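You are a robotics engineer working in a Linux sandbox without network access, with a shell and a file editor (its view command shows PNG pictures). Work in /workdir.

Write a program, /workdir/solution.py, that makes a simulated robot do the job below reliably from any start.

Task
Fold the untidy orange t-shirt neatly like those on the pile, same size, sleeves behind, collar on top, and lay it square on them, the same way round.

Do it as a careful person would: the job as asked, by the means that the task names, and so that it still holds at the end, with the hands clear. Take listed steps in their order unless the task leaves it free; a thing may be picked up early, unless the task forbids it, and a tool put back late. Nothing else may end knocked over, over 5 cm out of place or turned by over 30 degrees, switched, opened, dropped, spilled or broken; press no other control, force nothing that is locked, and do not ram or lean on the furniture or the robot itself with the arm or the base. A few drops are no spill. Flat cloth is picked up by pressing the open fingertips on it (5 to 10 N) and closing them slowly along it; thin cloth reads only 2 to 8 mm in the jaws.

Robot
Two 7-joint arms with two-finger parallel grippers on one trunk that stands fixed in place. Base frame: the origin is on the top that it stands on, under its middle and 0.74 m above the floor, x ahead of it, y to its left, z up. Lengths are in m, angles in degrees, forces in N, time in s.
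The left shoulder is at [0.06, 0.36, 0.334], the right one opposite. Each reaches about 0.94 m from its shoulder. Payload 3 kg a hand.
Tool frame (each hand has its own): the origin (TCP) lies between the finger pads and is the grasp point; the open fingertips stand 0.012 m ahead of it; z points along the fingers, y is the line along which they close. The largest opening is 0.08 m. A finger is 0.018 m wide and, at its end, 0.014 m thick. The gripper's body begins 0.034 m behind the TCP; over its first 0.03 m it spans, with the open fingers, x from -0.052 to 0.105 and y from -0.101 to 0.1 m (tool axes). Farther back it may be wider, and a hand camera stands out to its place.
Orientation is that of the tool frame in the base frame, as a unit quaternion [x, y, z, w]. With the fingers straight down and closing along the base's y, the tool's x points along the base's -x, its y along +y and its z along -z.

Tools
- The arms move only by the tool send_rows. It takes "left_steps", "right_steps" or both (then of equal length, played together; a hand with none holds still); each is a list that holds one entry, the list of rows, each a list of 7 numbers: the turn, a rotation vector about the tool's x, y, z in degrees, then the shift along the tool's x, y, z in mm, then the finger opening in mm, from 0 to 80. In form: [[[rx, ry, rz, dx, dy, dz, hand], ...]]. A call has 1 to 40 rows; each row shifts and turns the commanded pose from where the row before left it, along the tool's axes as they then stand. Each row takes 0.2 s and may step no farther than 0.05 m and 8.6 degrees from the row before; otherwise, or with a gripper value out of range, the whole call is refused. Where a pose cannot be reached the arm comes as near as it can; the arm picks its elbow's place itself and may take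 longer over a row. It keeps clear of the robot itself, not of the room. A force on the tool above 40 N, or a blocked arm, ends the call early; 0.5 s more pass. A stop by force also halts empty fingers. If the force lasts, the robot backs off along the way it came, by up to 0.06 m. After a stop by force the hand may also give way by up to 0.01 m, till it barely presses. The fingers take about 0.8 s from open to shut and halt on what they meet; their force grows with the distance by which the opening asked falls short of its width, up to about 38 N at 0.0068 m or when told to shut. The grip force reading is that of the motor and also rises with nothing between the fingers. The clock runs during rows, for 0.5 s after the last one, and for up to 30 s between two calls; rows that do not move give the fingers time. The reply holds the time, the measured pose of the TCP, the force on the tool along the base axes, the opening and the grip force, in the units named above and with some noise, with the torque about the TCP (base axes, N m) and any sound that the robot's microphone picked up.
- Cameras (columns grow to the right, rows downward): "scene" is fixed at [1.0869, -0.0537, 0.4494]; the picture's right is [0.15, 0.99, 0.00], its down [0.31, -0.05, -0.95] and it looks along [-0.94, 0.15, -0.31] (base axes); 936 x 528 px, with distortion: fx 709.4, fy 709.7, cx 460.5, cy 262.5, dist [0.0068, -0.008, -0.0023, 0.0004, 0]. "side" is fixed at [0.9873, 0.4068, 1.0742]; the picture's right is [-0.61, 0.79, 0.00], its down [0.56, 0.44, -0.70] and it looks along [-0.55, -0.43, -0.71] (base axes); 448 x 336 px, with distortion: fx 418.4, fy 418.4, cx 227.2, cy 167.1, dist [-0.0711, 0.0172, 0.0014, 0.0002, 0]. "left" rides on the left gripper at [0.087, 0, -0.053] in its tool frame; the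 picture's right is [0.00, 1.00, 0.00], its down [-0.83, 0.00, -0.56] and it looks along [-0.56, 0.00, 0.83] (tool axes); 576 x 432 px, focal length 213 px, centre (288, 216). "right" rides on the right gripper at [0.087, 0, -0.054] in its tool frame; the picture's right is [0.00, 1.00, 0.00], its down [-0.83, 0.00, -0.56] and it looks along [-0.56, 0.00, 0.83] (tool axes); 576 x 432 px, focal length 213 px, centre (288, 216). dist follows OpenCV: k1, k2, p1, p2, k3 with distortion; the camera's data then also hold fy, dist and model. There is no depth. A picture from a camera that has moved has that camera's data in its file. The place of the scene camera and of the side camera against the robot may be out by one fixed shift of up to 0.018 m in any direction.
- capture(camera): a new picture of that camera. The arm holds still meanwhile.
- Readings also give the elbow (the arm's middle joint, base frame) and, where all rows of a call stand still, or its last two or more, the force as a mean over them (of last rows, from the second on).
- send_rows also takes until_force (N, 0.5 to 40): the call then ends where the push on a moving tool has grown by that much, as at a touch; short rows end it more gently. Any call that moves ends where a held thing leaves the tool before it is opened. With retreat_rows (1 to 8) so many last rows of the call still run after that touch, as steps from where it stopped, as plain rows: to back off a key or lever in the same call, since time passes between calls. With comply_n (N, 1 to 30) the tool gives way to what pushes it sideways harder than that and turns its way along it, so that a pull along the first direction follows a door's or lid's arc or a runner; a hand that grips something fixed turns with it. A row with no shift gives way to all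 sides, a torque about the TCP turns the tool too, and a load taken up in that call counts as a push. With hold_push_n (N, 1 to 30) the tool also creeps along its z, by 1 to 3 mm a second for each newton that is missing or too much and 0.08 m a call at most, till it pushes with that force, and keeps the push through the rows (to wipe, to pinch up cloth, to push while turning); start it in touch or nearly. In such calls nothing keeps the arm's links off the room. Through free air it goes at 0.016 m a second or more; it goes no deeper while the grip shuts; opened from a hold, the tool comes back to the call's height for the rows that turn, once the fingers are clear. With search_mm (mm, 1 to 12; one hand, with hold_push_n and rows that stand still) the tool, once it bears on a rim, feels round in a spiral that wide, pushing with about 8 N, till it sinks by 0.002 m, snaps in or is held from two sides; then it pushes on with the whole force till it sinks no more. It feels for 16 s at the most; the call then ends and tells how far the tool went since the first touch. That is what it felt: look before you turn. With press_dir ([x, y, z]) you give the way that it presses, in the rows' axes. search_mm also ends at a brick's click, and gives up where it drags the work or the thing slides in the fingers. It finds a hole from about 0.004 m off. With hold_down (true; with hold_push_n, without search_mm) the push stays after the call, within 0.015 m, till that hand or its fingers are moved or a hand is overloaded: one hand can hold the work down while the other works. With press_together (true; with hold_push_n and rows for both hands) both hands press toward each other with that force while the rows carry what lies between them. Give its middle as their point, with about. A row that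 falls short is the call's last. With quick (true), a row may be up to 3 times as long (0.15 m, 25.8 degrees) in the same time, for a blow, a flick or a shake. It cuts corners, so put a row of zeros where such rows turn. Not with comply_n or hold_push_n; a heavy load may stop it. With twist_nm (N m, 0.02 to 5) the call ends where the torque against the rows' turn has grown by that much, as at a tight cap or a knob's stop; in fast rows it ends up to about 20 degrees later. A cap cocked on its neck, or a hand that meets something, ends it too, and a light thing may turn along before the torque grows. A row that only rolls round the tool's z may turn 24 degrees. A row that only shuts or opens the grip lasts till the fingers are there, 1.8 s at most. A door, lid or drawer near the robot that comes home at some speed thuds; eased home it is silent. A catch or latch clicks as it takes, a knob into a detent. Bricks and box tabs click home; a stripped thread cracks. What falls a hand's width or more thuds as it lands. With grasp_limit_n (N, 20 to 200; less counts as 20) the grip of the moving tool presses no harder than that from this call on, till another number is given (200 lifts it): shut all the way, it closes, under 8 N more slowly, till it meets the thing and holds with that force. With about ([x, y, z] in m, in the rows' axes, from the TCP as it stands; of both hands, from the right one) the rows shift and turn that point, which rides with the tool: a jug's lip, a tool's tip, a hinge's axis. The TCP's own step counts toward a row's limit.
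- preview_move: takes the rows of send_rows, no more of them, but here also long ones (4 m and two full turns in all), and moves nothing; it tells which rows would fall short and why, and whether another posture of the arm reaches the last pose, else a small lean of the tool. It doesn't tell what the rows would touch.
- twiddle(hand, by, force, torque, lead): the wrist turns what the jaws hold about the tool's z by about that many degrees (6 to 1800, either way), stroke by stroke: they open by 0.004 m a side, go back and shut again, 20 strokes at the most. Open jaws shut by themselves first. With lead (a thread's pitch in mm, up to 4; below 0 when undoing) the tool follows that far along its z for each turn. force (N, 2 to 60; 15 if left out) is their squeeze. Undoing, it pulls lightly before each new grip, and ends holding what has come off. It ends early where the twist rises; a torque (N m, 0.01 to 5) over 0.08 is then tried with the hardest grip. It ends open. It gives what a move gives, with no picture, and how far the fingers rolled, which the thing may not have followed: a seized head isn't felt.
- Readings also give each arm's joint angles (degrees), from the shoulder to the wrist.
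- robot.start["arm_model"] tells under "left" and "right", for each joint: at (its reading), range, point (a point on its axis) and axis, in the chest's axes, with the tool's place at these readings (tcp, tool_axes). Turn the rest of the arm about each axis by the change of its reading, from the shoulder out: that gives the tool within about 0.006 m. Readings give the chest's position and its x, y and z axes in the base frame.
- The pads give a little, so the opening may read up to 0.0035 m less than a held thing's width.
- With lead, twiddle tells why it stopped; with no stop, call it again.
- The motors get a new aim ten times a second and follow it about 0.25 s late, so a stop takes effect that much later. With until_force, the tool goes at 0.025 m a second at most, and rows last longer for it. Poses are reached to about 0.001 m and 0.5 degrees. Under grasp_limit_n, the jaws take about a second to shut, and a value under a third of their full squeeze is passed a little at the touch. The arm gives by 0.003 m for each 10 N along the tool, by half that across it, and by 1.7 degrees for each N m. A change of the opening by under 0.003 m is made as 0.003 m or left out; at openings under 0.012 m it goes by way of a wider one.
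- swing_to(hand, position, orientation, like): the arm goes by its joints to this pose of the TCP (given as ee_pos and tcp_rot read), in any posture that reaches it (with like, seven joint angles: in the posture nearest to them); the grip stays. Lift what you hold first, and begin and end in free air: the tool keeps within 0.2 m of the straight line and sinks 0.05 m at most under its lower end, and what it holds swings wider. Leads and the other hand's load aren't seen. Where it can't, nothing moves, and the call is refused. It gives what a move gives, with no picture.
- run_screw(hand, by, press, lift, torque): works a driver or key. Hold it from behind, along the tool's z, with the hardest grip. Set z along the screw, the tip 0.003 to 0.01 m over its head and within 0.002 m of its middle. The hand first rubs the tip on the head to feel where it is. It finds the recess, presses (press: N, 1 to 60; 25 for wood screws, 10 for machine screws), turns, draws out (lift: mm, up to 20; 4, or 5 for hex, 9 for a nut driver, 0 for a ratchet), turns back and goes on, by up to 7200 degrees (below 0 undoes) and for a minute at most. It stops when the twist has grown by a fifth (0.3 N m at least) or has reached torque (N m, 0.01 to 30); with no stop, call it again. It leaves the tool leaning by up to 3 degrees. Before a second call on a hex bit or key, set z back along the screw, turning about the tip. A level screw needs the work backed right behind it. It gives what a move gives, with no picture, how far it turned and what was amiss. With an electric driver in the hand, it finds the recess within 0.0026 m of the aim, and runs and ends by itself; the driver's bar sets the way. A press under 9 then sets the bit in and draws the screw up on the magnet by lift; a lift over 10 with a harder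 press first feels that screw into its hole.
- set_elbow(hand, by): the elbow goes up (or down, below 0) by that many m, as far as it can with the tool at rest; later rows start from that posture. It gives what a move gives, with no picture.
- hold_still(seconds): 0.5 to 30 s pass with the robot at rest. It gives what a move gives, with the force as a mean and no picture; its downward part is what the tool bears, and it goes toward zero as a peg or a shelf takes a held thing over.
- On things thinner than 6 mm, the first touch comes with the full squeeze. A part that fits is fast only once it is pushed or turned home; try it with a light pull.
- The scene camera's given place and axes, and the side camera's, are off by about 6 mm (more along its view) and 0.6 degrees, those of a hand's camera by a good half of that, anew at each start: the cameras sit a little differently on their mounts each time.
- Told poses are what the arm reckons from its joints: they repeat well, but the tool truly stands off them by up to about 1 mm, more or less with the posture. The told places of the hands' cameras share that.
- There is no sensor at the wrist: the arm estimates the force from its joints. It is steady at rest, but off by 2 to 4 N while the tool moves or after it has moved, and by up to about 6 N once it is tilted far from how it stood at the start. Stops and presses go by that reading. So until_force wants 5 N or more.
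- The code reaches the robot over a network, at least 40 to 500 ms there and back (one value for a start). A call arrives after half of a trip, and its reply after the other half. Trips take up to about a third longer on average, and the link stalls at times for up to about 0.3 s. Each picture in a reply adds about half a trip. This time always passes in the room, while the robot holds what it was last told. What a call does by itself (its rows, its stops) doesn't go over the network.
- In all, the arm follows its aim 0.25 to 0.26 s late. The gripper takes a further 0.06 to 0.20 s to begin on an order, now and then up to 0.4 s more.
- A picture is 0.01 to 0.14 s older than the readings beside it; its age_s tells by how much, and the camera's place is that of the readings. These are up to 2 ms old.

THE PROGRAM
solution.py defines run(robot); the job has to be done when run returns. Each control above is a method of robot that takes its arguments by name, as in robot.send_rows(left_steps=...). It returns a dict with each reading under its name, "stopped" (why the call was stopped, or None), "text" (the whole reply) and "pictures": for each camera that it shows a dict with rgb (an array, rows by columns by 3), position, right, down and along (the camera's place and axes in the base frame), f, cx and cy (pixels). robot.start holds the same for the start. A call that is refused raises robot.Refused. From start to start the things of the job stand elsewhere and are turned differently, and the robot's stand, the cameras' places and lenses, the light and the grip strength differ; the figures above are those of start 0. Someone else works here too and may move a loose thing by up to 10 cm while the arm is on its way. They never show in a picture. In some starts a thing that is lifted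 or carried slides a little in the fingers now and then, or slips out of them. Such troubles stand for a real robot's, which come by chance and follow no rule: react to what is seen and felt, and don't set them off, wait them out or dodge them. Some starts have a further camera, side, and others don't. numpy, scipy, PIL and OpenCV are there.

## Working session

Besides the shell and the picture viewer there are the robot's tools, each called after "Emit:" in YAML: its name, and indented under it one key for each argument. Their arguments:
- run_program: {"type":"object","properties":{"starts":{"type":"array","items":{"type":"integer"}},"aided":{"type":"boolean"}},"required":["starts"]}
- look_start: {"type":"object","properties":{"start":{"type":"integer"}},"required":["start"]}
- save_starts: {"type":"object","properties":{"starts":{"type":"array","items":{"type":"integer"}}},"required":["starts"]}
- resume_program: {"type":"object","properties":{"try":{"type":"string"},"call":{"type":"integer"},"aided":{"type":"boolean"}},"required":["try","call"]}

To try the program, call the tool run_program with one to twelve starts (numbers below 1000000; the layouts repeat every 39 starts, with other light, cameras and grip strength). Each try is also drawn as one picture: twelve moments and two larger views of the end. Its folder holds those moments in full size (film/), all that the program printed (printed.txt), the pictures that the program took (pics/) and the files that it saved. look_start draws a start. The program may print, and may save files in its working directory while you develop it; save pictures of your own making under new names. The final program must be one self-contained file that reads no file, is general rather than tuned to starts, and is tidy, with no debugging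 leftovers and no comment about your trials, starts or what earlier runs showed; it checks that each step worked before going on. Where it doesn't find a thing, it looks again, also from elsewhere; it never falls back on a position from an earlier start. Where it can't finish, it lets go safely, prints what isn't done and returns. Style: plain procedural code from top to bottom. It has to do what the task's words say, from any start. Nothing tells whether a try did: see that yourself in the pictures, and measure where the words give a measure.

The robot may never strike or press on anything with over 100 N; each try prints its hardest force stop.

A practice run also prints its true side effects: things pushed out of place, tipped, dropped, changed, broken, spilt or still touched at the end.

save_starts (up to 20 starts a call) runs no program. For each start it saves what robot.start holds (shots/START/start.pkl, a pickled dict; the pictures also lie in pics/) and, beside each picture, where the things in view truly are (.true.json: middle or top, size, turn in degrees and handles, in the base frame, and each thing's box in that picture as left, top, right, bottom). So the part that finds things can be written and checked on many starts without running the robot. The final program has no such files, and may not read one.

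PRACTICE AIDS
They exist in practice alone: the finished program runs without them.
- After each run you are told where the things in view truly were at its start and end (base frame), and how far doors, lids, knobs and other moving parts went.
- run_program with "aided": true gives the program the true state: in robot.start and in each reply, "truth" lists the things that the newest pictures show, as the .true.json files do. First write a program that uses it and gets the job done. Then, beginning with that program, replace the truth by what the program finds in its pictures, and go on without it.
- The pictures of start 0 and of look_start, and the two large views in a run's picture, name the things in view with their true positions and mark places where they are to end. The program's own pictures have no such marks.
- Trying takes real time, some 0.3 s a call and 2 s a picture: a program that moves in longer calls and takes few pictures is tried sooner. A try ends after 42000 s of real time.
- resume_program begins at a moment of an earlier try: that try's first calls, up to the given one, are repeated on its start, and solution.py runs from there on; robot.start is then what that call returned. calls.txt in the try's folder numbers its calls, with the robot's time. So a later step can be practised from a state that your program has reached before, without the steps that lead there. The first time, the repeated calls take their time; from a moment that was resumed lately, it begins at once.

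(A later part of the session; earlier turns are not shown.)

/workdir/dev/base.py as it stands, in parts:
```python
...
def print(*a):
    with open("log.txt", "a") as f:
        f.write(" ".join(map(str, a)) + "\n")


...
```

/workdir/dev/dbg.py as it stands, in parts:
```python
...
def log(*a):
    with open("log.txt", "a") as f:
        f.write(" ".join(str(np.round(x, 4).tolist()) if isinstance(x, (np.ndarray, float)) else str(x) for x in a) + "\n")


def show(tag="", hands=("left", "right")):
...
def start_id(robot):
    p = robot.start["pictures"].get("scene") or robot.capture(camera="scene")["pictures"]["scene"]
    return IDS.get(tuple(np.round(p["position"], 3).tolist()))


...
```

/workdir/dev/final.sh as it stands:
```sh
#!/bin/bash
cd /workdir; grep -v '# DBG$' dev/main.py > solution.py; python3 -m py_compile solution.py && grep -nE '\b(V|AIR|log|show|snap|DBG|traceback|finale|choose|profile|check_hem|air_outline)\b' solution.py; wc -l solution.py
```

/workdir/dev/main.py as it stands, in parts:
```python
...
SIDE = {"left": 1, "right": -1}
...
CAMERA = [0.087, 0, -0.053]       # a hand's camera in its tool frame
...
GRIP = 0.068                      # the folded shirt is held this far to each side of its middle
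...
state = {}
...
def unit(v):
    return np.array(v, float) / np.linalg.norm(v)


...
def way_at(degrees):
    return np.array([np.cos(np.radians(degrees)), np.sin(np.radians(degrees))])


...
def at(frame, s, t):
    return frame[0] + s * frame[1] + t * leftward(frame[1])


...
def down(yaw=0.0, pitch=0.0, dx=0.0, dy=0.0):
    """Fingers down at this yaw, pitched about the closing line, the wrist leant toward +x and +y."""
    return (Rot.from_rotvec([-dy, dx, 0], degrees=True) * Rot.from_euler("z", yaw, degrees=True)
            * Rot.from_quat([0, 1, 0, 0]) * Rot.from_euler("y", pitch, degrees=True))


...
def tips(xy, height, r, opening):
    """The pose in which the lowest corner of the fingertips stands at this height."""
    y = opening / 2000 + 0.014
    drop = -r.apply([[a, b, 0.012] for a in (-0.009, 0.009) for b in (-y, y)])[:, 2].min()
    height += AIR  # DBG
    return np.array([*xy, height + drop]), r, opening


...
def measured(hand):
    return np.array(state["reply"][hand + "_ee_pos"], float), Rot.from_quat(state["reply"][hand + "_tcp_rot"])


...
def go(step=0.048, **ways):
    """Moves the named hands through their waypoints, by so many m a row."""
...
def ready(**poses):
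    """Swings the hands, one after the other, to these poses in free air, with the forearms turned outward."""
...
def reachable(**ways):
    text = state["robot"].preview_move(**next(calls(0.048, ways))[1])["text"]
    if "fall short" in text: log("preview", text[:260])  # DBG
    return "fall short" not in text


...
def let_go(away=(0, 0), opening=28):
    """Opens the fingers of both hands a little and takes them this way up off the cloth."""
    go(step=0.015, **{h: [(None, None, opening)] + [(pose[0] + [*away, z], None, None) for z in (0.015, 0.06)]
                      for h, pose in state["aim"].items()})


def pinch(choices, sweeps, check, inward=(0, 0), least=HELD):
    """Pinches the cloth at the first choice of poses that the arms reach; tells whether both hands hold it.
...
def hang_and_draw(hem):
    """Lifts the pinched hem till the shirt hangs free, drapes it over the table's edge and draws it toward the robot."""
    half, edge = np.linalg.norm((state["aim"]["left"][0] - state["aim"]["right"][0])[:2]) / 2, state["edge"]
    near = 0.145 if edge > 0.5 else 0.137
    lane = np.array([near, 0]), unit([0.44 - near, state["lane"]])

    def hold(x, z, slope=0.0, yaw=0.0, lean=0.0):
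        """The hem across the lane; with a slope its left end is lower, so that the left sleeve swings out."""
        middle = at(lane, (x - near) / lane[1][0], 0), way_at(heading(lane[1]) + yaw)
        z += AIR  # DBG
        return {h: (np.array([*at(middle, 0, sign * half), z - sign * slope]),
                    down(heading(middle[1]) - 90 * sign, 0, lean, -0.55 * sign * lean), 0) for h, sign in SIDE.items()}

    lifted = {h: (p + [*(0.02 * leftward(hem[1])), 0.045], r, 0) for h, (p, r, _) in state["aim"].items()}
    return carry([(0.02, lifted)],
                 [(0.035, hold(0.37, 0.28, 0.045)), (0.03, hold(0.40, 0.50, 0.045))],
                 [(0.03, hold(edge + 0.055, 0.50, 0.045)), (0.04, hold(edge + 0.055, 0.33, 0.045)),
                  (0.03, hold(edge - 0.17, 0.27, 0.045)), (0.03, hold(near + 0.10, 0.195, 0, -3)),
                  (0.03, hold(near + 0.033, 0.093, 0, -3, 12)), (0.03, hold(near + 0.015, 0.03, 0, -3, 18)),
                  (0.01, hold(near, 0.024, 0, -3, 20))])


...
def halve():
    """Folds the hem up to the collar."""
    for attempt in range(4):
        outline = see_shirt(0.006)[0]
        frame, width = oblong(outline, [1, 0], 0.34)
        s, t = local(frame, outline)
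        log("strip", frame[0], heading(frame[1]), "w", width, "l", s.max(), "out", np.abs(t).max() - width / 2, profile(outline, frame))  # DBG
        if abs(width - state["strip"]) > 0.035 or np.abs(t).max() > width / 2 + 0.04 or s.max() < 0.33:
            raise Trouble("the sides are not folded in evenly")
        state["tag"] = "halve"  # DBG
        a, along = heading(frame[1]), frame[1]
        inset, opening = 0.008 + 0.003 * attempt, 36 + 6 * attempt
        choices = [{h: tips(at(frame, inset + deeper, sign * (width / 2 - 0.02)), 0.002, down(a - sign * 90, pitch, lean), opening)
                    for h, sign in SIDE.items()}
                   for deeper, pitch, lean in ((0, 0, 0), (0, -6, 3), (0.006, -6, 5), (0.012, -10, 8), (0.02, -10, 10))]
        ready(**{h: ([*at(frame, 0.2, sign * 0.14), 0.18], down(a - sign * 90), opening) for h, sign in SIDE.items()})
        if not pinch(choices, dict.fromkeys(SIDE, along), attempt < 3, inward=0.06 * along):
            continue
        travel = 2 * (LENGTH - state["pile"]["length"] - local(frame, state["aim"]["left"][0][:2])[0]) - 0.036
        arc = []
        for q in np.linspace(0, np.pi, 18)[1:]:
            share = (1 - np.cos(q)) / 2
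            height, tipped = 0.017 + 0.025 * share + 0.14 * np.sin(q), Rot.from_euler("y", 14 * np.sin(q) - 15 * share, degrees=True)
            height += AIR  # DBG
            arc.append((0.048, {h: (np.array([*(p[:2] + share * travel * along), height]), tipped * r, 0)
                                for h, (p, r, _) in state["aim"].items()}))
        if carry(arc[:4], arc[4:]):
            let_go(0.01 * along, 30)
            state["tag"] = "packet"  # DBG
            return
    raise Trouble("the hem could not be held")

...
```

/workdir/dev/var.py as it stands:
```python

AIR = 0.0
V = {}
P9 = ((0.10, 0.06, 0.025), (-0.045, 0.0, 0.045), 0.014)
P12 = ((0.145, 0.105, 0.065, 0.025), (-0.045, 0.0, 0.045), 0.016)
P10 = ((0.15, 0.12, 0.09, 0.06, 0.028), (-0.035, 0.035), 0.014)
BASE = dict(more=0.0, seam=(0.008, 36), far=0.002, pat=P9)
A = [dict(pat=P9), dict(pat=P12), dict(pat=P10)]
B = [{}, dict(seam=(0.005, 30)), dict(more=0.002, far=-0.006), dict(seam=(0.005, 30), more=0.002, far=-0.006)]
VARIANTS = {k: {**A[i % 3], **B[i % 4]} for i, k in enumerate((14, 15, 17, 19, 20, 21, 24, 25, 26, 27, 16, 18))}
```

View /workdir/v/a.png

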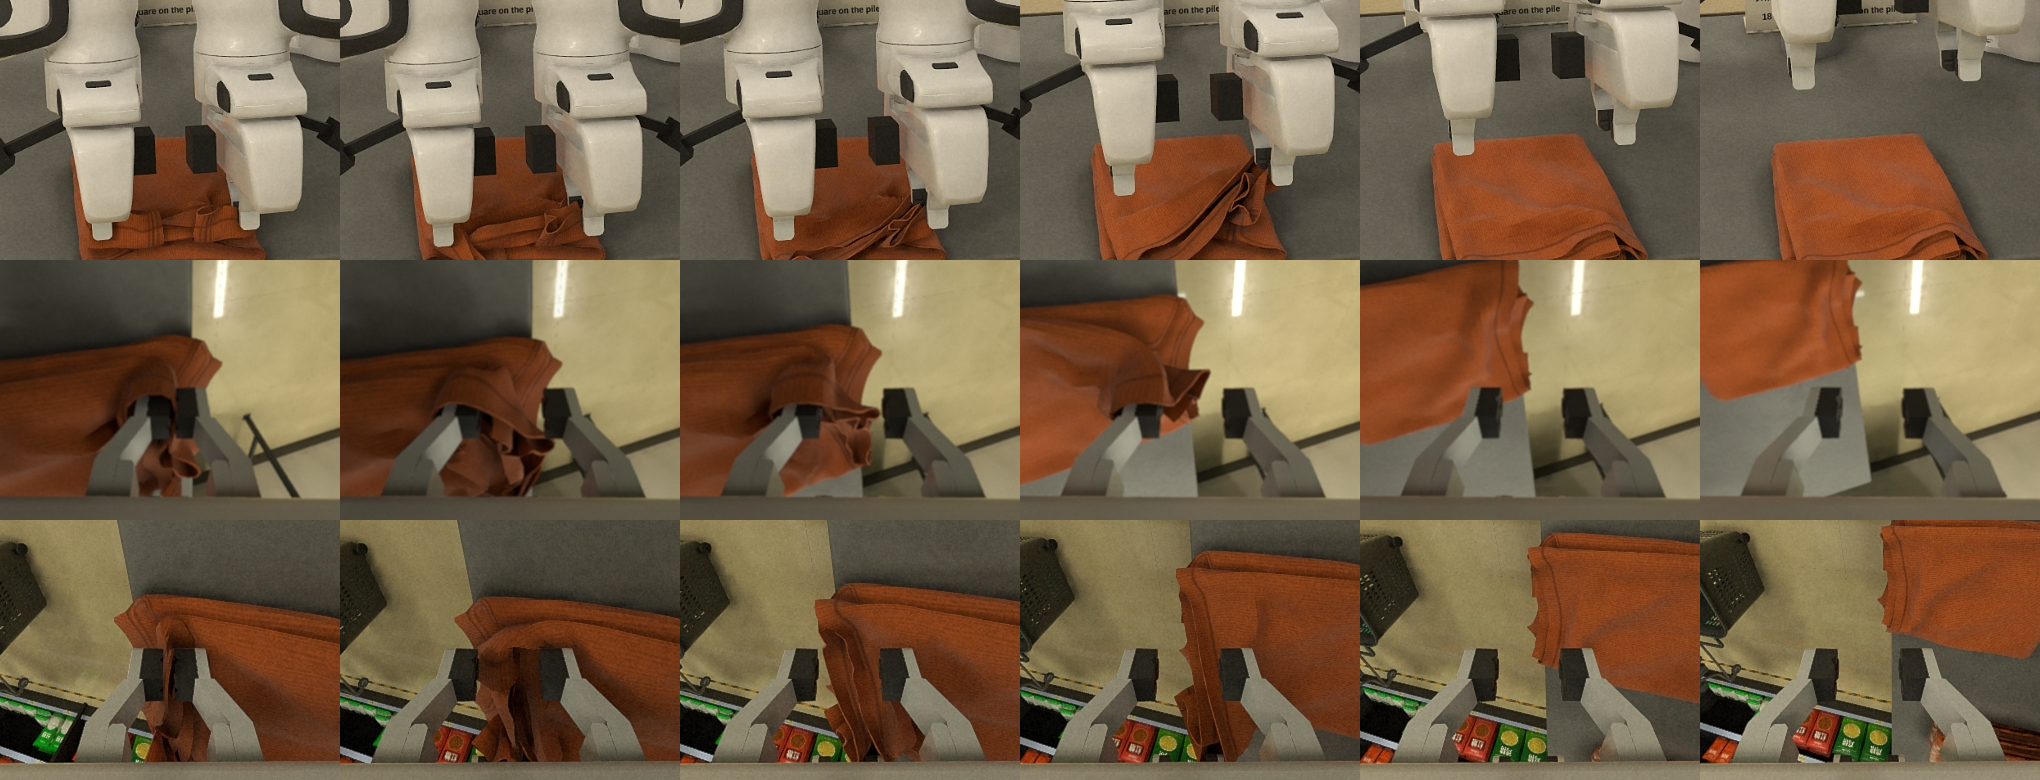

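```bash
cd /workdir; python3 - <<'E'
import glob,re
for d in sorted(glob.glob('keep/02[38]_*')+glob.glob('keep/03[02]_*')):
    L=open(d+'/log.txt').read().split('\n')
    i=[k for k,l in enumerate(L) if l.startswith('strip')][-1]
    j=[k for k,l in enumerate(L) if l.startswith('pile') and k>i]
    if not j: continue
    seg=L[i:j[0]]
    sh=[k for k,l in enumerate(seg) if l.startswith('# shut')][-1]; ov=[k for k,l in enumerate(seg) if l.startswith('# over')][-1]
    f=lambda l: l[l.rindex('['):]
    print(d[5:], f(seg[sh+1]),f(seg[sh+2]),'->',f(seg[ov+1]),f(seg[ov+2]))
E
cat dev/fk.py | head -40
```

```text
023_start10 [-4, 37, 55, 158, -93, 30, 53] [72, 18, -4, 165, -19, -3, -8] -> [-21, 40, 46, 130, -85, 31, 9] [33, 32, 1, 125, -42, 13, -22]
023_start16 [58, 11, 13, 172, -11, 10, 4] [55, 21, 25, 161, 34, -7, -57] -> [25, 20, -5, 145, -53, 17, -5] [43, 34, 0, 123, -14, 12, -45]
023_start18 [73, 17, -6, 167, -23, -5, -7] [82, 17, -12, 169, -28, -7, 16] -> [-6, 41, 41, 123, -77, 33, -2] [5, 26, 18, 137, -75, 13, 10]
import pickle,glob,numpy as np
from scipy.spatial.transform import Rotation as R
d=pickle.load(open(sorted(glob.glob('/workdir/shots/*/start.pkl'))[0],'rb'))
def fk(h,q):
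    m=d['arm_model'][h]; P=np.array(m['point']+[m['tcp']]); A=np.array(m['axis']); T=np.array(m['tool_axes'])
    for i in range(7):
        r=R.from_rotvec(np.radians(q[i]-m['at'][i])*A[i]/np.linalg.norm(A[i]))
        P[i+1:]=P[i]+r.apply(P[i+1:]-P[i]); A[i+1:]=r.apply(A[i+1:]) if i<6 else A[i+1:]; T=r.apply(T)
    return P+[0,0,0.334],A,T
if __name__=='__main__':
    np.set_printoptions(precision=3,suppress=True)
    for h,q in (('left',[39,16,8,159,5,-4,-48]),('right',[52,18,7,151,74,-1,-106]),('left',[41,13,9,161,15,-3,-55]),('right',[47,14,11,156,59,-2,-92]),('left',[76,22,-38,155,-57,-14,8]),('right',[70,20,-29,160,-34,-15,-14]),('right',[88,18,-27,154,107,6,-120]),('left',[69,9,2,171,-26,0,6]),('right',[69,9,1,171,-29,1,9])):
        P,A,T=fk(h,q); print(h,q,'elbow',P[3],'wrist',P[4],'j6axis',A[5],'j7',P[6],'tcp',P[7])Traceback (most recent call last):
  File "<stdin>", line 4, in <module>
IndexError: list index out of range
```

```bash
cd /workdir; python3 - <<'E'
import glob,re
for d in sorted(glob.glob('keep/028_*')+glob.glob('keep/03[02]_*')):
  try:
    L=open(d+'/log.txt').read().split('\n')
    i=[k for k,l in enumerate(L) if l.startswith('strip')][-1]
    j=[k for k,l in enumerate(L) if l.startswith('pile') and k>i]
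    seg=L[i:j[0]]
    sh=[k for k,l in enumerate(seg) if l.startswith('# shut')][-1]; ov=[k for k,l in enumerate(seg) if l.startswith('# over')][-1]
    f=lambda l: l[l.rindex('['):].replace(' ','')
    print(d[5:], f(seg[sh+1]),f(seg[sh+2]),'->',f(seg[ov+1]),f(seg[ov+2]), sum(l.startswith('preview') for l in seg))
  except Exception as e: print(d,e)
E
grep -B14 -A8 "FOLD FAILED" keep/032_start14/log.txt | cut -c1-230; grep -n "tipped" keep/main_013.py keep/main_016.py keep/main_023.py | cut -c1-250
```

```text
028_start10 [74,17,-6,167,-24,-4,1] [76,17,-10,168,-31,-6,7] -> [57,31,-19,134,5,4,-54] [14,29,12,131,-63,13,-3] 0
028_start16 [79,17,-6,168,-22,-5,10] [79,17,-10,169,-27,-7,2] -> [51,26,-19,142,-19,1,-31] [8,32,24,130,-69,20,-1] 0
028_start18 [73,17,-4,166,-20,-3,-10] [83,17,-12,170,-26,-8,17] -> [-4,43,42,121,-78,35,-3] [5,25,14,139,-78,10,14] 0
028_start21 [81,17,-8,168,-22,-6,6] [81,17,-9,169,-24,-7,6] -> [57,28,-20,141,-9,2,-41] [6,29,23,133,-74,18,6] 0
028_start22 [75,17,-6,166,-24,-4,1] [79,17,-11,169,-31,-6,11] -> [29,29,2,131,-50,11,-12] [-3,31,29,132,-78,20,7] 0
028_start23 [75,17,-6,167,-25,-5,4] [77,17,-7,169,-20,-6,-1] -> [52,29,-18,137,-11,4,-41] [15,29,13,131,-63,14,-4] 0
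028_start28 [77,17,-7,166,-27,-4,8] [80,17,-12,169,-28,-7,5] -> [53,28,-18,137,-13,4,-38] [9,30,18,131,-68,16,-2] 0
028_start3 [76,17,-8,168,-27,-6,7] [74,17,-5,168,-18,-5,-4] -> [41,28,-11,136,-34,4,-23] [25,29,4,131,-54,12,-11] 0
028_start30 [75,17,-5,167,-25,-4,9] [78,17,-9,169,-20,-6,-4] -> [48,27,-16,139,-21,2,-31] [16,31,15,129,-62,16,-7] 0
028_start33 [74,17,-6,167,-29,-4,6] [78,17,-9,169,-24,-6,4] -> [56,30,-19,136,-1,4,-49] [13,29,14,132,-66,14,0] 0
028_start37 [75,17,-5,166,-21,-4,3] [76,17,-10,169,-27,-7,3] -> [63,31,-23,135,17,5,-62] [10,31,18,130,-65,16,-4] 0
028_start9 [78,17,-8,168,-26,-6,8] [77,17,-8,169,-21,-6,-2] -> [43,27,-13,138,-32,3,-24] [18,30,12,130,-61,14,-6] 0
030_start0 [75,17,-7,168,-21,-6,-2] [77,17,-9,169,-23,-6,2] -> [50,30,-16,135,-12,4,-41] [17,29,10,132,-63,12,-3] 0
030_start1 [73,17,-4,166,-30,-3,11] [77,17,-11,171,-25,-8,-1] -> [40,28,-9,136,-36,5,-20] [16,29,12,131,-62,14,-7] 0
030_start11 [76,17,-7,167,-25,-5,9] [75,17,-7,169,-21,-6,-5] -> [-26,54,56,117,-42,58,-30] [-1,41,34,113,-16,50,-53] 0
030_start12 [76,17,-6,166,-27,-4,10] [80,17,-12,170,-28,-7,4] -> [54,30,-19,136,-1,4,-47] [10,31,18,129,-66,17,-5] 0
030_start13 [75,17,-6,167,-25,-5,8] [76,17,-8,169,-22,-6,-4] -> [-26,54,56,117,-41,57,-31] [-1,41,33,114,-15,50,-53] 0
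030_start16 [49,22,36,166,43,-14,-46] [56,17,26,170,35,-5,-47] -> [-15,42,43,122,-17,46,-46] [34,34,-3,115,17,54,-74] 1
030_start2 [77,17,-7,168,-22,-5,2] [78,17,-10,169,-24,-7,2] -> [-23,55,56,114,-41,58,-33] [-5,40,35,117,-17,49,-50] 0
030_start4 [77,17,-8,167,-27,-5,6] [79,17,-10,170,-25,-7,4] -> [57,32,-20,133,8,5,-57] [6,31,20,129,-67,17,-4] 0
030_start5 [75,17,-6,168,-15,-6,-9] [75,17,-8,167,-28,-5,8] -> [-20,55,54,110,-39,59,-38] [-1,37,30,118,-12,48,-51] 0
030_start6 [78,17,-8,168,-27,-6,7] [78,17,-9,169,-26,-6,6] -> [1,39,30,114,-12,49,-53] [-17,48,48,114,-32,55,-41] 0
030_start7 [74,17,-6,167,-23,-4,2] [75,17,-9,169,-26,-6,1] -> [47,29,-14,135,-19,4,-36] [14,30,14,130,-62,14,-6] 0
030_start8 [75,17,-6,166,-24,-4,5] [78,17,-11,170,-26,-7,2] -> [52,29,-17,137,-13,4,-39] [9,30,18,131,-68,17,-3] 0
032_start14 [42,23,38,167,43,-15,-53] [30,28,51,164,66,-19,-81] -> [16,29,9,135,-47,5,-18] [37,28,-3,136,-2,3,-56] 1
032_start15 [77,17,-9,167,-29,-6,8] [78,17,-10,169,-27,-6,4] -> [48,29,-16,136,-18,4,-36] [9,31,19,129,-66,18,-4] 0
032_start16 [40,25,44,167,51,-17,-58] [45,22,39,168,48,-12,-57] -> [36,27,-3,140,-10,0,-46] [41,27,-7,138,-8,3,-49] 1
032_start17 [46,24,39,166,47,-16,-50] [46,21,38,164,65,-9,-78] -> [26,27,1,139,-31,1,-28] [43,30,-7,132,-4,8,-55] 1
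032_start18 [72,17,-4,167,-22,-4,-13] [84,17,-11,170,-24,-8,21] -> [164,-59,-120,117,-89,52,-6] [6,24,10,141,-82,8,19] 0
032_start19 [76,17,-8,168,-30,-6,9] [78,17,-7,169,-18,-6,-2] -> [41,28,-11,135,-32,5,-26] [19,30,9,130,-58,13,-8] 0
032_start20 [76,17,-6,167,-21,-4,4] [76,17,-8,169,-24,-6,0] -> [52,30,-17,136,-6,4,-45] [14,31,15,129,-62,16,-7] 0
032_start21 [79,17,-7,167,-26,-5,9] [81,17,-12,170,-28,-7,6] -> [44,27,-13,137,-32,5,-23] [11,29,17,132,-67,16,-3] 0
032_start24 [75,17,-7,168,-26,-5,5] [77,17,-8,168,-22,-6,1] -> [44,29,-12,135,-24,5,-33] [16,30,12,130,-61,14,-6] 0
032_start25 [75,17,-8,168,-26,-6,0] [79,17,-8,169,-17,-6,1] -> [49,31,-14,132,-14,6,-42] [17,28,9,132,-62,12,-3] 0
032_start26 [46,21,32,166,30,-10,-40] [40,23,43,162,76,-10,-89] -> [-9,36,34,130,-68,18,-4] [39,28,-5,135,0,7,-58] 2
032_start27 [44,23,36,167,38,-15,-49] [31,28,51,164,65,-19,-78] -> [20,30,8,133,-40,5,-23] [38,28,-4,136,3,3,-60] 1
overlap 0.9599
# down t=138.5 real=2347 
    l [0.1192, 0.0624, 0.0179] e [0.5, -0.5, 1.5] F [0.5, -1.3, 5.5] w 0.0317 0.0 [43, 25, 43, 166, 51, -17, -57]
    r [0.1214, -0.0726, 0.0179] e [0.3, 0.7, 1.5] F [0.2, 0.6, 3.2] w 0.0325 0.1 [30, 24, 25, 156, -113, 4, 75]
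# shut t=141.5 real=2436 
    l [0.1349, 0.0632, 0.0176] e [0.2, 0.0, 1.2] F [-2.1, 0.7, 5.0] w 0.0044 36.1 [41, 24, 42, 166, 49, -16, -58]
    r [0.1364, -0.0729, 0.0174] e [-0.7, 0.2, 1.0] F [-1.2, -0.7, 3.0] w 0.0029 36.1 [31, 24, 21, 156, -109, 2, 68]
# over t=143.8 real=2508 
    l [0.1839, 0.0642, 0.1148] e [0.4, 0.2, 0.2] F [0.1, 0.0, 1.0] w 0.0044 36.5 [23, -12, 49, 167, 50, 27, -64]
    r [0.1859, -0.0722, 0.116] e [-0.0, 0.0, 1.4] F [-1.0, -2.1, -1.4] w 0.0026 35.9 [84, 16, -36, 144, -139, -33, 102]
# STOP t=145.2 real=2549 
    l [0.2393, 0.0646, 0.1493] e [-269.7, -5.1, 107.3] F [0.1, -0.2, 0.0] w 0.0044 36.0 [16, -16, 44, 163, 41, 37, -65]
    r [0.2104, -0.0724, 0.133] e [-301.0, -5.9, 91.0] F [-2.0, -0.1, -1.6] w 0.0026 35.8 [49, 13, 1, 139, -157, -33, 119]
    text: ['right hand out of reach, approached as far as the arm can: row 2 (row 2: joint 6, 7 at its end (1 is at the shoulder); short by 0.035 m and 1.0 degrees)']
FOLD FAILED
preview left hand would fall short: row 9, 10, 11, 12, 13 (row 9: the arm would meet the other arm; short by 0.014 m and 3.0 degrees; another posture of the arm reaches the last pose)
right hand would fall short: row 2, 3, 4, 5, 6, 7, 8, 9, 10, 11, 12, 13 (row 2: join
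# ready t=153.6 real=2667 
    r [0.4501, -0.3997, 0.2795] e [0.0, 0.0, 0.0] F [0.1, -1.5, -0.7] w 0.0278 0.1 [-10, -11, 4, 137, -1, 74, -5]
# ready t=156.6 real=2675 
    l [0.4429, 0.0001, 0.3275] e [0.0, 0.0, 0.0] F [0.9, -1.0, -0.4] w 0.0283 0.1 [-9, 20, 51, 101, 7, 92, 42]
    truth {'centre': [0.336, 0.0, 0.007], 'top_z': 0.025, 'own_corners': [[0.125, -0.03, 0.019], [0.119, 0.019, 0.02], [0.432, -0.046, 0.025], [0.435, 0.052, 0.02]], 'lies_open': 0.52, 'neck': [0.535, 0.003, 0.002]}
strip [0.1158, -0.0084] 2.25 w 0.1778 l 0.4304 out 0.0035 [[-88, 91], [-91, 90], [-91, 90], [-89, 88], [-88, 88], [-88, 88], [-89, 87], [-89, 84], [-72, 76]]
keep/main_013.py:451:    tipped = Rot.from_rotvec([0, 8, 0], degrees=True)
keep/main_013.py:452:    go(step=0.02, **{h: [(None, None, 30), (p + [-0.005, 0, 0.03], tipped * r, None), (p + [0.05, 0, 0.07], None, None)]
keep/main_016.py:452:    tipped = Rot.from_rotvec([0, 8, 0], degrees=True)
keep/main_016.py:453:    go(step=0.02, **{h: [(None, None, 30), (p + [-0.005, 0, 0.03], tipped * r, None), (p + [0.05, 0, 0.07], None, None)]
keep/main_023.py:475:    tipped = Rot.from_rotvec([0, 8, 0], degrees=True)
keep/main_023.py:476:    go(step=0.02, **{h: [(None, None, 30), (p + [-0.005, 0, 0.03], tipped * r, None), (p + [0.05, 0, 0.07], None, None)]
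```

```bash
cd /workdir; python3 - <<'E'
p='dev/main.py'; s=open(p).read()
def rep(a,b):
    global s
    assert s.count(a)==1,(a,s.count(a)); s=s.replace(a,b)
rep('''    """Opens the fingers of both hands a little and takes them this way up off the cloth."""
    go(step=0.015, **{h: [(None, None, opening)] + [(pose[0] + [*away, z], None, None) for z in (0.015, 0.06)]
                      for h, pose in state["aim"].items()})
''','''    """Opens the fingers of both hands a little and takes them this way and straight up, till clinging cloth drops off."""
    go(step=0.015, **{h: [(None, None, opening)] + [(pose[0] + [*away, z], None, None) for z in (0.015, 0.13)]
                      for h, pose in state["aim"].items()})
''')
rep('''    lane = np.array([near, 0]), unit([0.44 - near, state["lane"]])
''','''    post = np.array([0.05, 0.01])
    lane = post, unit([0.44, state["lane"]] - post)
''')
rep('at(lane, (x - near) / lane[1][0], 0)','at(lane, (x - post[0]) / lane[1][0], 0)')
rep('''    """Folds the hem up to the collar."""''','''    """Folds the hem up to the collar. The hands are toed in as far as their rear ends need to clear the robot's post."""''')
rep('''        inset, opening = 0.008 + 0.003 * attempt, 36 + 6 * attempt
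        choices = [{h: tips(at(frame, inset + deeper, sign * (width / 2 - 0.02)), 0.002, down(a - sign * 90, pitch, lean), opening)
                    for h, sign in SIDE.items()}
                   for deeper, pitch, lean in ((0, 0, 0), (0, -6, 3), (0.006, -6, 5), (0.012, -10, 8), (0.02, -10, 10))]
''','''        inset, opening, half = 0.008 + 0.003 * attempt, 36 + 6 * attempt, max(GRIP, width / 2 - 0.02)
        choices = [{h: tips(at(frame, inset + deeper, sign * (half + toe / 2000)), 0.002, down(a - sign * (90 + toe)), opening)
                    for h, sign in SIDE.items()}
                   for toe, deeper in ((2, 0), (6, 0), (10, 0), (12, 0.007), (12, 0.015), (12, 0.03))]
''')
rep('if not pinch(choices, dict.fromkeys(SIDE, along), attempt < 3','if not pinch(choices[attempt:], dict.fromkeys(SIDE, along), attempt < 3')
open(p,'w').write(s)
E
cat > dev/x3.py <<'E'

CASES = {30: [(0.107, -0.016, 3.5, 0.171), (0.115, -0.019, 4.8, 0.172), (0.094, -0.003, 0.5, 0.17), (0.099, -0.018, 3.5, 0.175), (0.094, 0.012, -2, 0.17),
              (0.094, -0.024, 5, 0.168), (0.112, 0.0, 0.5, 0.172), (0.112, 0.006, -4, 0.172), (0.125, 0, 0, 0.172), (0.1, 0, 0, 0.165)],
         33: [(0.108, -0.012, -11, 0.174), (0.108, -0.003, -13.5, 0.174), (0.108, 0.005, -14, 0.17), (0.11, -0.01, -8, 0.172), (0.112, 0.014, -5, 0.17),
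              (0.112, 0.012, 1, 0.17), (0.114, -0.002, -3.7, 0.176), (0.108, -0.02, -10, 0.172), (0.118, 0.004, -6, 0.18), (0.1, 0.02, -3, 0.172)]}
def run(robot):
    global see_shirt, holding, still_there
    state.update(robot=robot, reply=robot.start, mount=np.zeros(6), aim={}, strip=0.176, pile={"length": 0.215}, lane=0)
    for h in SIDE:
        state["aim"][h] = (*measured(h), 80)
    holding = lambda least=0: True
    still_there = lambda xy: True
    for x0, y0, a, w in CASES[start_id(robot)]:
        fr = np.array([x0, y0]), way_at(a)
        poly = np.array([at(fr, s, t) for s, t in ((0, -w / 2), (0.43, -w / 2), (0.43, w / 2), (0, w / 2), (0, -w / 2))])
        o = np.vstack([np.linspace(p, q, int(np.linalg.norm(p - q) / 0.001) + 1, endpoint=False) for p, q in zip(poly, poly[1:])])
        see_shirt = lambda z, x=0: (o, False)
        log("CASE", x0, y0, a, w)
        try:
            halve(); show("released")
        except Trouble as t:
            log("FAILED", t)
        r = down(0, 34)
        poses = {"right": (np.array([0.45, -0.40, 0.28]), down(0, 20), 80), "left": ([0.35, 0.4, 0.42] - r.apply(CAMERA), r, 80)}
        ways = {h: [pose] for h, pose in poses.items()}
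        if not reachable(**ways): ready(**poses)
        go(**ways); show("looked")
E
cat dev/main.py dev/dbg.py dev/dbg2.py dev/var.py dev/x3.py > solution.py; python3 -m py_compile solution.py
```

```text
(no output)
```

Emit:
run_program:
  starts: [30,33]
  aided: true

```text
start 30: the program ran to its end; ended at 241 s after 126 calls; force stops 0; side effects: none; picture: runs/039_start30/film.png
truly, at the start (base frame, m): orange t-shirt middle [0.326, 0.023, 0.006], its own corners (two of the hem, then the upper outer ends) [[0.301, -0.034, 0.013], [0.265, 0.286, 0.013], [0.304, 0.004, 0.017], [0.406, 0.005, 0.021]], the middle of its top edge [0.264, -0.154, 0.002], 60% lying open; folded orange t-shirt middle [0.323, 0.432, 0.052], turned 90.0 degrees; folded orange t-shirt middle [0.31, 0.433, 0.031], turned 91.0 degrees; folded orange t-shirt middle [0.319, 0.43, 0.01], turned 89.0 degrees
truly, at the end (base frame, m): orange t-shirt middle [0.326, 0.023, 0.006], its own corners (two of the hem, then the upper outer ends) [[0.301, -0.034, 0.013], [0.265, 0.286, 0.013], [0.304, 0.004, 0.017], [0.406, 0.005, 0.021]], the middle of its top edge [0.264, -0.154, 0.002], 60% lying open; folded orange t-shirt middle [0.323, 0.432, 0.052], turned 90.0 degrees; folded orange t-shirt middle [0.31, 0.433, 0.031], turned 91.0 degrees; folded orange t-shirt middle [0.319, 0.43, 0.01], turned 89.0 degrees

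start 33: the program ran to its end; ended at 283 s after 125 calls; force stops 0; side effects: none; picture: runs/039_start33/film.png
truly, at the start (base frame, m): orange t-shirt middle [0.307, 0.033, 0.006], its own corners (two of the hem, then the upper outer ends) [[0.281, -0.023, 0.013], [0.248, 0.297, 0.013], [0.285, 0.015, 0.017], [0.387, 0.015, 0.021]], the middle of its top edge [0.243, -0.143, 0.002], 60% lying open; folded orange t-shirt middle [0.323, 0.432, 0.052], turned 90.0 degrees; folded orange t-shirt middle [0.31, 0.433, 0.031], turned 91.0 degrees; folded orange t-shirt middle [0.319, 0.43, 0.01], turned 89.0 degrees
truly, at the end (base frame, m): orange t-shirt middle [0.307, 0.033, 0.006], its own corners (two of the hem, then the upper outer ends) [[0.281, -0.023, 0.013], [0.248, 0.296, 0.013], [0.283, 0.019, 0.017], [0.387, 0.015, 0.021]], the middle of its top edge [0.243, -0.143, 0.002], 60% lying open; folded orange t-shirt middle [0.323, 0.432, 0.052], turned 90.0 degrees; folded orange t-shirt middle [0.31, 0.433, 0.031], turned 91.0 degrees; folded orange t-shirt middle [0.319, 0.43, 0.01], turned 89.0 degrees
```

```bash
cd /workdir; cat > dev/x3r.py <<'E'
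import sys,re
for d in sys.argv[1:]:
    L=open(d+'/log.txt').read().split('\n'); out=''
    f=lambda l: l[l.rindex('['):].replace(' ','')
    for k,l in enumerate(L):
        if l.startswith('CASE'): print(out); out=l
        elif l.startswith('preview'): out+=' P(%s)'%l[8:9]
        elif l.startswith(('# shut','# over','# looked')): out+='\n     %s %s %s %s'%(l[2:6],l.split()[2],f(L[k+1]),f(L[k+2]))
        elif l.startswith(('# STOP','FAILED','    text')): out+='\n  !!'+l[:200]
    print(out)
E
python3 dev/x3r.py runs/039_start30 runs/039_start33
```

```text
CASE 0.107 -0.016 3.5 0.171
     shut t=10.9 [77,17,-5,166,-20,-4,4] [78,18,-12,169,-34,-7,4]
     over t=13.1 [30,-11,42,166,32,28,-46] [14,-17,60,168,44,32,-64]
     over t=17.1 [51,27,-18,139,-19,2,-34] [12,30,17,130,-66,17,-7]
     look t=23.9 [27,-17,-30,133,-8,96,2] [-22,-11,17,136,1,75,-7]
CASE 0.115 -0.019 4.8 0.172 P(l)
     shut t=36.6 [76,17,-6,166,-24,-4,3] [78,18,-11,171,-22,-9,-12]
     over t=38.8 [27,-10,44,166,32,28,-50] [13,-17,58,168,44,31,-71]
     over t=42.6 [41,27,-12,138,-35,4,-25] [13,31,16,129,-64,16,-14]
     look t=49.6 [12,-15,-16,133,-5,96,-2] [-25,-12,19,137,2,74,-8]
CASE 0.094 -0.003 0.5 0.17
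     shut t=60.9 [80,17,-7,169,-21,-6,3] [81,18,-10,169,-25,-7,4]
     over t=64.2 [46,-10,26,169,29,25,-46] [13,-19,64,168,50,33,-62]
     over t=68.1 [55,28,-19,140,-14,2,-39] [7,29,22,133,-72,17,2]
     look t=74.5 [34,-18,-37,133,-9,96,4] [-28,-12,22,137,2,74,-8]
CASE 0.099 -0.018 3.5 0.175 P(l)
     shut t=86.2 [77,17,-5,167,-23,-4,3] [79,17,-9,171,-20,-7,-9]
     over t=88.0 [26,-12,49,167,36,28,-51] [26,-14,46,169,37,30,-62]
     over t=91.2 [34,26,-5,137,-52,7,-12] [24,28,5,133,-58,12,-14]
     look t=97.8 [-1,-14,-4,133,-4,96,-4] [-9,-11,4,137,-1,74,-5]
CASE 0.094 0.012 -2 0.17
     shut t=108.7 [81,17,-10,170,-25,-8,2] [79,17,-6,167,-21,-4,5]
     over t=111.0 [15,-18,62,168,48,33,-63] [25,-13,51,167,38,29,-50]
     over t=115.3 [43,27,-12,137,-36,5,-24] [24,26,6,135,-61,11,-2]
     look t=121.7 [10,-15,-14,133,-5,95,-1] [-10,-12,5,137,-1,75,-5]
CASE 0.094 -0.024 5 0.168 P(l) P(l) P(l)
     shut t=133.4 [79,17,-6,166,-24,-4,1] [74,16,-6,171,-21,-4,-18]
     over t=135.0 [28,-12,48,167,36,28,-55] [33,-13,37,170,30,31,-65]
     over t=138.4 [27,25,2,138,-64,8,-6] [28,27,4,134,-53,15,-25]
     look t=145.0 [-8,-15,3,133,-2,95,-5] [-4,-11,-2,136,-2,75,-4]
CASE 0.112 0.0 0.5 0.172
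     shut t=156.0 [77,18,-8,168,-22,-6,0] [76,17,-5,168,-17,-5,-6]
     over t=157.9 [18,-13,54,167,39,30,-57] [22,-12,50,167,37,28,-56]
     over t=161.8 [42,28,-11,136,-32,5,-27] [20,29,8,132,-59,13,-9]
     look t=168.4 [14,-15,-18,133,-6,96,-1] [-13,-11,8,136,0,74,-5]
CASE 0.112 0.006 -4 0.172 P(r)
     shut t=180.9 [76,17,-8,169,-20,-7,-11] [77,17,-6,168,-20,-6,-1]
     over t=183.0 [16,-14,56,167,40,29,-66] [18,-14,56,167,41,30,-57]
     over t=187.3 [47,29,-14,134,-23,6,-41] [15,27,11,134,-65,12,-5]
     look t=193.9 [23,-17,-27,134,-7,96,2] [-18,-12,13,137,1,74,-6]
CASE 0.125 0 0 0.172
     shut t=205.1 [73,18,-6,168,-21,-6,-4] [73,18,-6,168,-20,-6,-5]
     over t=206.8 [18,-11,50,166,35,28,-56] [18,-12,51,166,36,28,-56]
     over t=210.6 [42,29,-11,134,-29,6,-30] [21,29,7,130,-57,12,-10]
     look t=217.1 [16,-16,-20,134,-6,95,0] [-12,-12,7,137,0,74,-6]
CASE 0.1 0 0 0.165
     shut t=228.1 [79,18,-8,168,-24,-6,3] [81,18,-10,168,-27,-6,6]
     over t=230.9 [-65,15,124,170,-15,23,-18] [18,-15,58,168,43,30,-57]
     over t=234.2 [-102,-35,147,135,52,8,-92] [14,29,14,133,-67,15,-1]
     look t=240.8 [-74,-32,61,133,14,98,-27] [-21,-12,15,137,1,75,-7]

CASE 0.108 -0.012 -11 0.174
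     shut t=14.1 [74,18,-4,165,-17,-3,-15] [84,17,-12,171,-24,-9,15]
     over t=16.1 [35,-6,34,164,23,26,-56] [26,-17,49,170,40,33,-44]
     over t=22.3 [162,-59,-119,119,-91,52,-5] [19,24,-1,141,-75,4,11]
     look t=29.3 [76,-49,-67,131,-28,107,31] [-14,-12,9,137,0,74,-6]
CASE 0.108 -0.003 -13.5 0.174
     shut t=43.3 [74,18,-4,167,-15,-5,-20] [82,17,-11,170,-27,-7,20]
     over t=45.8 [27,-7,42,164,27,26,-62] [16,-22,62,169,50,37,-48]
     over t=51.8 [164,-58,-120,118,-90,52,-7] [2,24,15,141,-84,10,18]
     look t=59.2 [75,-48,-67,131,-28,107,30] [-28,-12,22,137,2,74,-8]
CASE 0.108 0.005 -14 0.17 P(r) P(r) P(r) P(r)
     shut t=72.9 [71,18,-4,167,-10,-5,-38] [80,17,-10,170,-23,-8,6]
     over t=75.4 [34,-7,32,164,24,26,-73] [13,-22,64,169,50,35,-59]
     over t=81.5 [161,-58,-119,121,-91,52,-16] [0,23,18,143,-88,10,14]
     look t=88.9 [74,-47,-66,131,-27,106,30] [-28,-12,22,137,2,75,-8]
CASE 0.11 -0.01 -8 0.172
     shut t=103.0 [74,18,-5,166,-21,-4,-10] [81,18,-13,170,-30,-8,15]
     over t=105.4 [27,-7,42,164,28,27,-57] [14,-21,62,169,49,35,-55]
     over t=111.6 [160,-56,-121,121,-90,49,-3] [3,26,18,138,-77,12,9]
     look t=118.7 [75,-46,-67,131,-27,106,29] [-31,-12,25,136,3,74,-8]
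CASE 0.112 0.014 -5 0.17
     shut t=131.6 [76,17,-8,169,-23,-7,-7] [76,17,-4,167,-18,-4,3]
     over t=134.2 [11,-16,61,167,44,32,-66] [25,-12,48,167,35,28,-47]
     over t=138.3 [39,29,-7,132,-36,8,-28] [24,26,3,135,-58,9,-4]
     look t=145.2 [10,-15,-14,133,-5,95,-1] [-9,-11,4,136,-1,75,-5]
CASE 0.112 0.012 1 0.17
     shut t=156.9 [79,18,-10,170,-25,-7,2] [76,18,-6,166,-21,-5,-2]
     over t=159.9 [12,-18,62,168,47,32,-61] [27,-9,44,166,31,26,-52]
     over t=164.0 [32,27,-5,136,-49,6,-15] [29,29,2,131,-51,11,-13]
     look t=170.8 [-2,-15,-3,134,-4,95,-3] [-5,-12,-1,137,-2,75,-4]
CASE 0.114 -0.002 -3.7 0.176
     shut t=182.9 [76,18,-6,168,-19,-5,-8] [77,18,-9,168,-27,-7,7]
     over t=185.8 [36,-8,32,166,27,26,-53] [10,-18,65,167,49,32,-59]
     over t=191.8 [156,-53,-122,125,-91,45,1] [5,29,20,133,-72,15,3]
     look t=199.0 [73,-44,-67,131,-26,105,27] [-32,-12,26,137,3,74,-9]
CASE 0.108 -0.02 -10 0.172
     shut t=212.9 [73,18,-2,164,-18,-3,-14] [82,17,-15,170,-38,-7,24]
     over t=214.9 [36,-5,32,162,22,26,-53] [24,-18,50,170,39,35,-45]
     over t=221.2 [163,-59,-120,118,-90,53,-4] [14,24,4,141,-74,8,9]
     look t=228.1 [76,-49,-67,131,-28,107,31] [-15,-12,10,137,0,74,-6]
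CASE 0.118 0.004 -6 0.18
     shut t=242.0 [74,17,-6,169,-18,-6,-12] [77,18,-9,168,-29,-6,11]
     over t=244.9 [42,-9,25,167,24,26,-54] [12,-17,62,167,47,32,-56]
     over t=250.8 [156,-54,-121,124,-91,47,-2] [6,28,17,134,-72,14,5]
     look t=257.8 [73,-45,-66,131,-26,105,28] [-29,-12,23,137,2,75,-8]
CASE 0.1 0.02 -3 0.172 P(r)
     shut t=270.6 [80,17,-12,171,-27,-6,-3] [77,17,-5,166,-24,-4,3]
     over t=272.6 [26,-15,46,170,37,30,-62] [30,-11,44,166,34,28,-50]
     over t=275.9 [30,27,0,134,-52,11,-18] [27,27,2,135,-58,9,-8]
     look t=282.9 [-3,-14,-2,133,-3,95,-4] [-7,-11,2,136,-1,75,-4]
```

```bash
cd /workdir; sed -e 's/14 \* np.sin(q) - 15 \* share,/TIP(q, share),/' dev/main.py > /tmp/m.py; sed -e 's/    for x0, y0, a, w in CASES\[start_id(robot)\]:/    global TIP\n    for (x0, y0, a, w), TIP in [(c, f) for f in FS[start_id(robot)] for c in CS]:/' dev/x3.py > /tmp/x.py; cat >> /tmp/x.py <<'E'
CS = [(0.108, -0.012, -11, 0.174), (0.11, -0.01, -8, 0.172), (0.114, -0.002, -3.7, 0.176), (0.1, 0, 0, 0.165), (0.107, -0.008, 3.5, 0.171)]
FS = {30: [lambda q, s: 14 * np.sin(q) - 15 * s ** 4, lambda q, s: 6 * np.sin(q) - 15 * s ** 6],
      33: [lambda q, s: 14 * np.sin(q) - 8 * s, lambda q, s: 24 * np.sin(q) - 15 * s ** 2]}
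E
cat /tmp/m.py dev/dbg.py dev/dbg2.py dev/var.py /tmp/x.py > solution.py; python3 -m py_compile solution.py; grep -n "TIP" solution.py | cut -c1-160
```

```text
643:            height, tipped = 0.017 + 0.025 * share + 0.14 * np.sin(q), Rot.from_euler("y", TIP(q, share), degrees=True)
874:    global TIP
875:    for (x0, y0, a, w), TIP in [(c, f) for f in FS[start_id(robot)] for c in CS]:
```

Emit:
run_program:
  starts: [30,33]
  aided: true

```text
start 30: the program ran to its end; ended at 247 s after 120 calls; force stops 0; side effects: none; picture: runs/040_start30/film.png
truly, at the start (base frame, m): orange t-shirt middle [0.326, 0.023, 0.006], its own corners (two of the hem, then the upper outer ends) [[0.301, -0.034, 0.013], [0.265, 0.286, 0.013], [0.304, 0.004, 0.017], [0.406, 0.005, 0.021]], the middle of its top edge [0.264, -0.154, 0.002], 60% lying open; folded orange t-shirt middle [0.323, 0.432, 0.052], turned 90.0 degrees; folded orange t-shirt middle [0.31, 0.433, 0.031], turned 91.0 degrees; folded orange t-shirt middle [0.319, 0.43, 0.01], turned 89.0 degrees
truly, at the end (base frame, m): orange t-shirt middle [0.326, 0.023, 0.006], its own corners (two of the hem, then the upper outer ends) [[0.301, -0.034, 0.013], [0.265, 0.286, 0.013], [0.304, 0.004, 0.017], [0.406, 0.005, 0.021]], the middle of its top edge [0.264, -0.154, 0.002], 60% lying open; folded orange t-shirt middle [0.323, 0.432, 0.052], turned 90.0 degrees; folded orange t-shirt middle [0.31, 0.433, 0.031], turned 91.0 degrees; folded orange t-shirt middle [0.319, 0.43, 0.01], turned 89.0 degrees

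start 33: the program ran to its end; ended at 271 s after 121 calls; force stops 0; side effects: none; picture: runs/040_start33/film.png
truly, at the start (base frame, m): orange t-shirt middle [0.307, 0.033, 0.006], its own corners (two of the hem, then the upper outer ends) [[0.281, -0.023, 0.013], [0.248, 0.297, 0.013], [0.285, 0.015, 0.017], [0.387, 0.015, 0.021]], the middle of its top edge [0.243, -0.143, 0.002], 60% lying open; folded orange t-shirt middle [0.323, 0.432, 0.052], turned 90.0 degrees; folded orange t-shirt middle [0.31, 0.433, 0.031], turned 91.0 degrees; folded orange t-shirt middle [0.319, 0.43, 0.01], turned 89.0 degrees
truly, at the end (base frame, m): orange t-shirt middle [0.307, 0.033, 0.006], its own corners (two of the hem, then the upper outer ends) [[0.281, -0.023, 0.013], [0.248, 0.297, 0.013], [0.285, 0.015, 0.017], [0.387, 0.015, 0.021]], the middle of its top edge [0.243, -0.143, 0.002], 60% lying open; folded orange t-shirt middle [0.323, 0.432, 0.052], turned 90.0 degrees; folded orange t-shirt middle [0.31, 0.433, 0.031], turned 91.0 degrees; folded orange t-shirt middle [0.319, 0.43, 0.01], turned 89.0 degrees
```

```bash
cd /workdir; python3 dev/x3r.py runs/040_start30 runs/040_start33 | grep -v "shut\|look"
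```

```text
CASE 0.108 -0.012 -11 0.174
     over t=13.7 [47,-5,21,163,24,27,-57] [17,-19,57,169,46,37,-50]
     over t=19.6 [162,-59,-120,119,-91,52,-5] [16,24,2,141,-76,6,12]
CASE 0.11 -0.01 -8 0.172
     over t=41.1 [48,-6,19,164,23,27,-54] [12,-21,62,169,52,36,-58]
     over t=46.9 [160,-56,-120,121,-90,50,-3] [11,26,9,138,-74,9,7]
CASE 0.114 -0.002 -3.7 0.176
     over t=68.5 [45,-8,22,166,26,27,-53] [8,-18,65,166,48,35,-60]
     over t=74.2 [156,-53,-122,125,-90,46,0] [11,28,14,134,-68,14,0]
CASE 0.1 0 0 0.165
     over t=95.2 [-64,15,123,169,-11,24,-21] [14,-16,61,166,46,33,-60]
     over t=98.4 [5,30,24,132,-73,18,2] [19,28,9,133,-63,12,-4]
CASE 0.107 -0.008 3.5 0.171
     over t=119.6 [44,-10,26,167,29,28,-46] [8,-18,65,166,48,34,-67]
     over t=125.5 [150,-48,-123,132,-92,41,9] [15,30,15,130,-63,16,-8]
CASE 0.108 -0.012 -11 0.174
     over t=145.5 [40,-6,29,165,18,23,-50] [32,-16,43,171,31,30,-37]
     over t=148.9 [42,33,-4,124,-33,14,-32] [32,24,-13,142,-65,0,4]
CASE 0.11 -0.01 -8 0.172
     over t=169.7 [36,-7,34,166,20,23,-50] [31,-15,43,171,33,28,-41]
     over t=172.9 [42,32,-5,127,-34,12,-29] [31,25,-9,140,-59,2,-3]
CASE 0.114 -0.002 -3.7 0.176
     over t=192.6 [39,-8,31,167,22,23,-47] [28,-14,46,170,34,25,-48]
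     over t=196.0 [39,30,-6,131,-36,9,-27] [27,26,-1,136,-55,7,-8]
CASE 0.1 0 0 0.165
     over t=215.0 [29,-13,46,169,34,25,-50] [35,-12,40,170,29,24,-46]
     over t=218.2 [30,27,-1,134,-55,8,-9] [35,27,-5,135,-50,7,-13]
CASE 0.107 -0.008 3.5 0.171
     over t=237.0 [40,-11,33,169,26,23,-40] [32,-12,41,169,30,24,-52]
     over t=240.2 [39,26,-10,138,-42,4,-16] [33,29,-2,132,-48,9,-18]

CASE 0.108 -0.012 -11 0.174
     over t=16.2 [32,-6,37,163,26,27,-58] [24,-17,50,170,40,34,-45]
     over t=22.2 [161,-62,-118,116,-83,54,-13] [14,23,6,144,-40,8,-21]
CASE 0.11 -0.01 -8 0.172
     over t=44.6 [36,-6,32,164,25,27,-55] [14,-21,61,169,50,35,-56]
     over t=50.7 [158,-59,-119,119,-82,52,-10] [3,26,18,139,-51,13,-15]
CASE 0.114 -0.002 -3.7 0.176
     over t=73.4 [41,-8,26,166,26,27,-52] [10,-18,63,167,47,33,-59]
     over t=79.4 [155,-55,-121,123,-81,48,-8] [5,29,21,134,-49,18,-18]
CASE 0.1 0 0 0.165
     over t=102.1 [-65,16,124,170,-14,24,-18] [10,-18,65,166,48,34,-62]
     over t=105.5 [-2,32,31,132,-58,23,-14] [6,30,23,132,-50,19,-18]
CASE 0.107 -0.008 3.5 0.171
     over t=128.8 [42,-10,29,168,30,27,-46] [8,-18,66,166,48,34,-66]
     over t=132.9 [58,28,-20,137,22,11,-70] [5,32,25,129,-50,21,-22]
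CASE 0.108 -0.012 -11 0.174
     over t=154.9 [14,-5,52,160,33,34,-67] [-60,26,108,171,-23,30,-7]
     over t=158.3 [32,33,6,123,-46,17,-23] [-18,30,35,140,-89,19,17]
CASE 0.11 -0.01 -8 0.172
     over t=182.3 [12,-7,54,161,36,36,-67] [-57,27,104,169,-26,31,-8]
     over t=185.6 [29,32,7,125,-49,16,-20] [-19,32,39,137,-87,23,12]
CASE 0.114 -0.002 -3.7 0.176
     over t=208.2 [3,-11,63,162,42,38,-68] [-53,24,103,167,-22,30,-16]
     over t=211.5 [19,31,13,128,-58,16,-11] [-10,33,35,132,-81,23,6]
CASE 0.1 0 0 0.165
     over t=234.3 [-51,23,103,167,-19,29,-19] [-52,22,106,167,-16,29,-21]
     over t=237.6 [-3,33,32,131,-77,23,4] [-2,32,31,131,-77,22,4]
CASE 0.107 -0.008 3.5 0.171 P(l)
     over t=260.7 [-51,22,104,167,-17,29,-22] [-53,23,104,167,-19,30,-28]
     over t=264.0 [-5,32,31,133,-78,21,3] [-2,34,32,129,-75,24,-6]
```

```bash
cd /workdir; python3 - <<'E'
p='dev/main.py'; s=open(p).read()
a='''            height, tipped = 0.017 + 0.025 * share + 0.14 * np.sin(q), Rot.from_euler("y", 14 * np.sin(q) - 15 * share, degrees=True)
'''
b='''            height = 0.017 + 0.025 * share + 0.14 * np.sin(q)
            tipped = Rot.from_euler("y", 5 * np.sin(q) - 15 * share ** 4, degrees=True)
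'''
assert s.count(a)==1; open(p,'w').write(s.replace(a,b))
E
cat dev/main.py dev/dbg.py dev/dbg2.py dev/var.py dev/x3.py > solution.py; python3 -m py_compile solution.py
```

```text
(no output)
```

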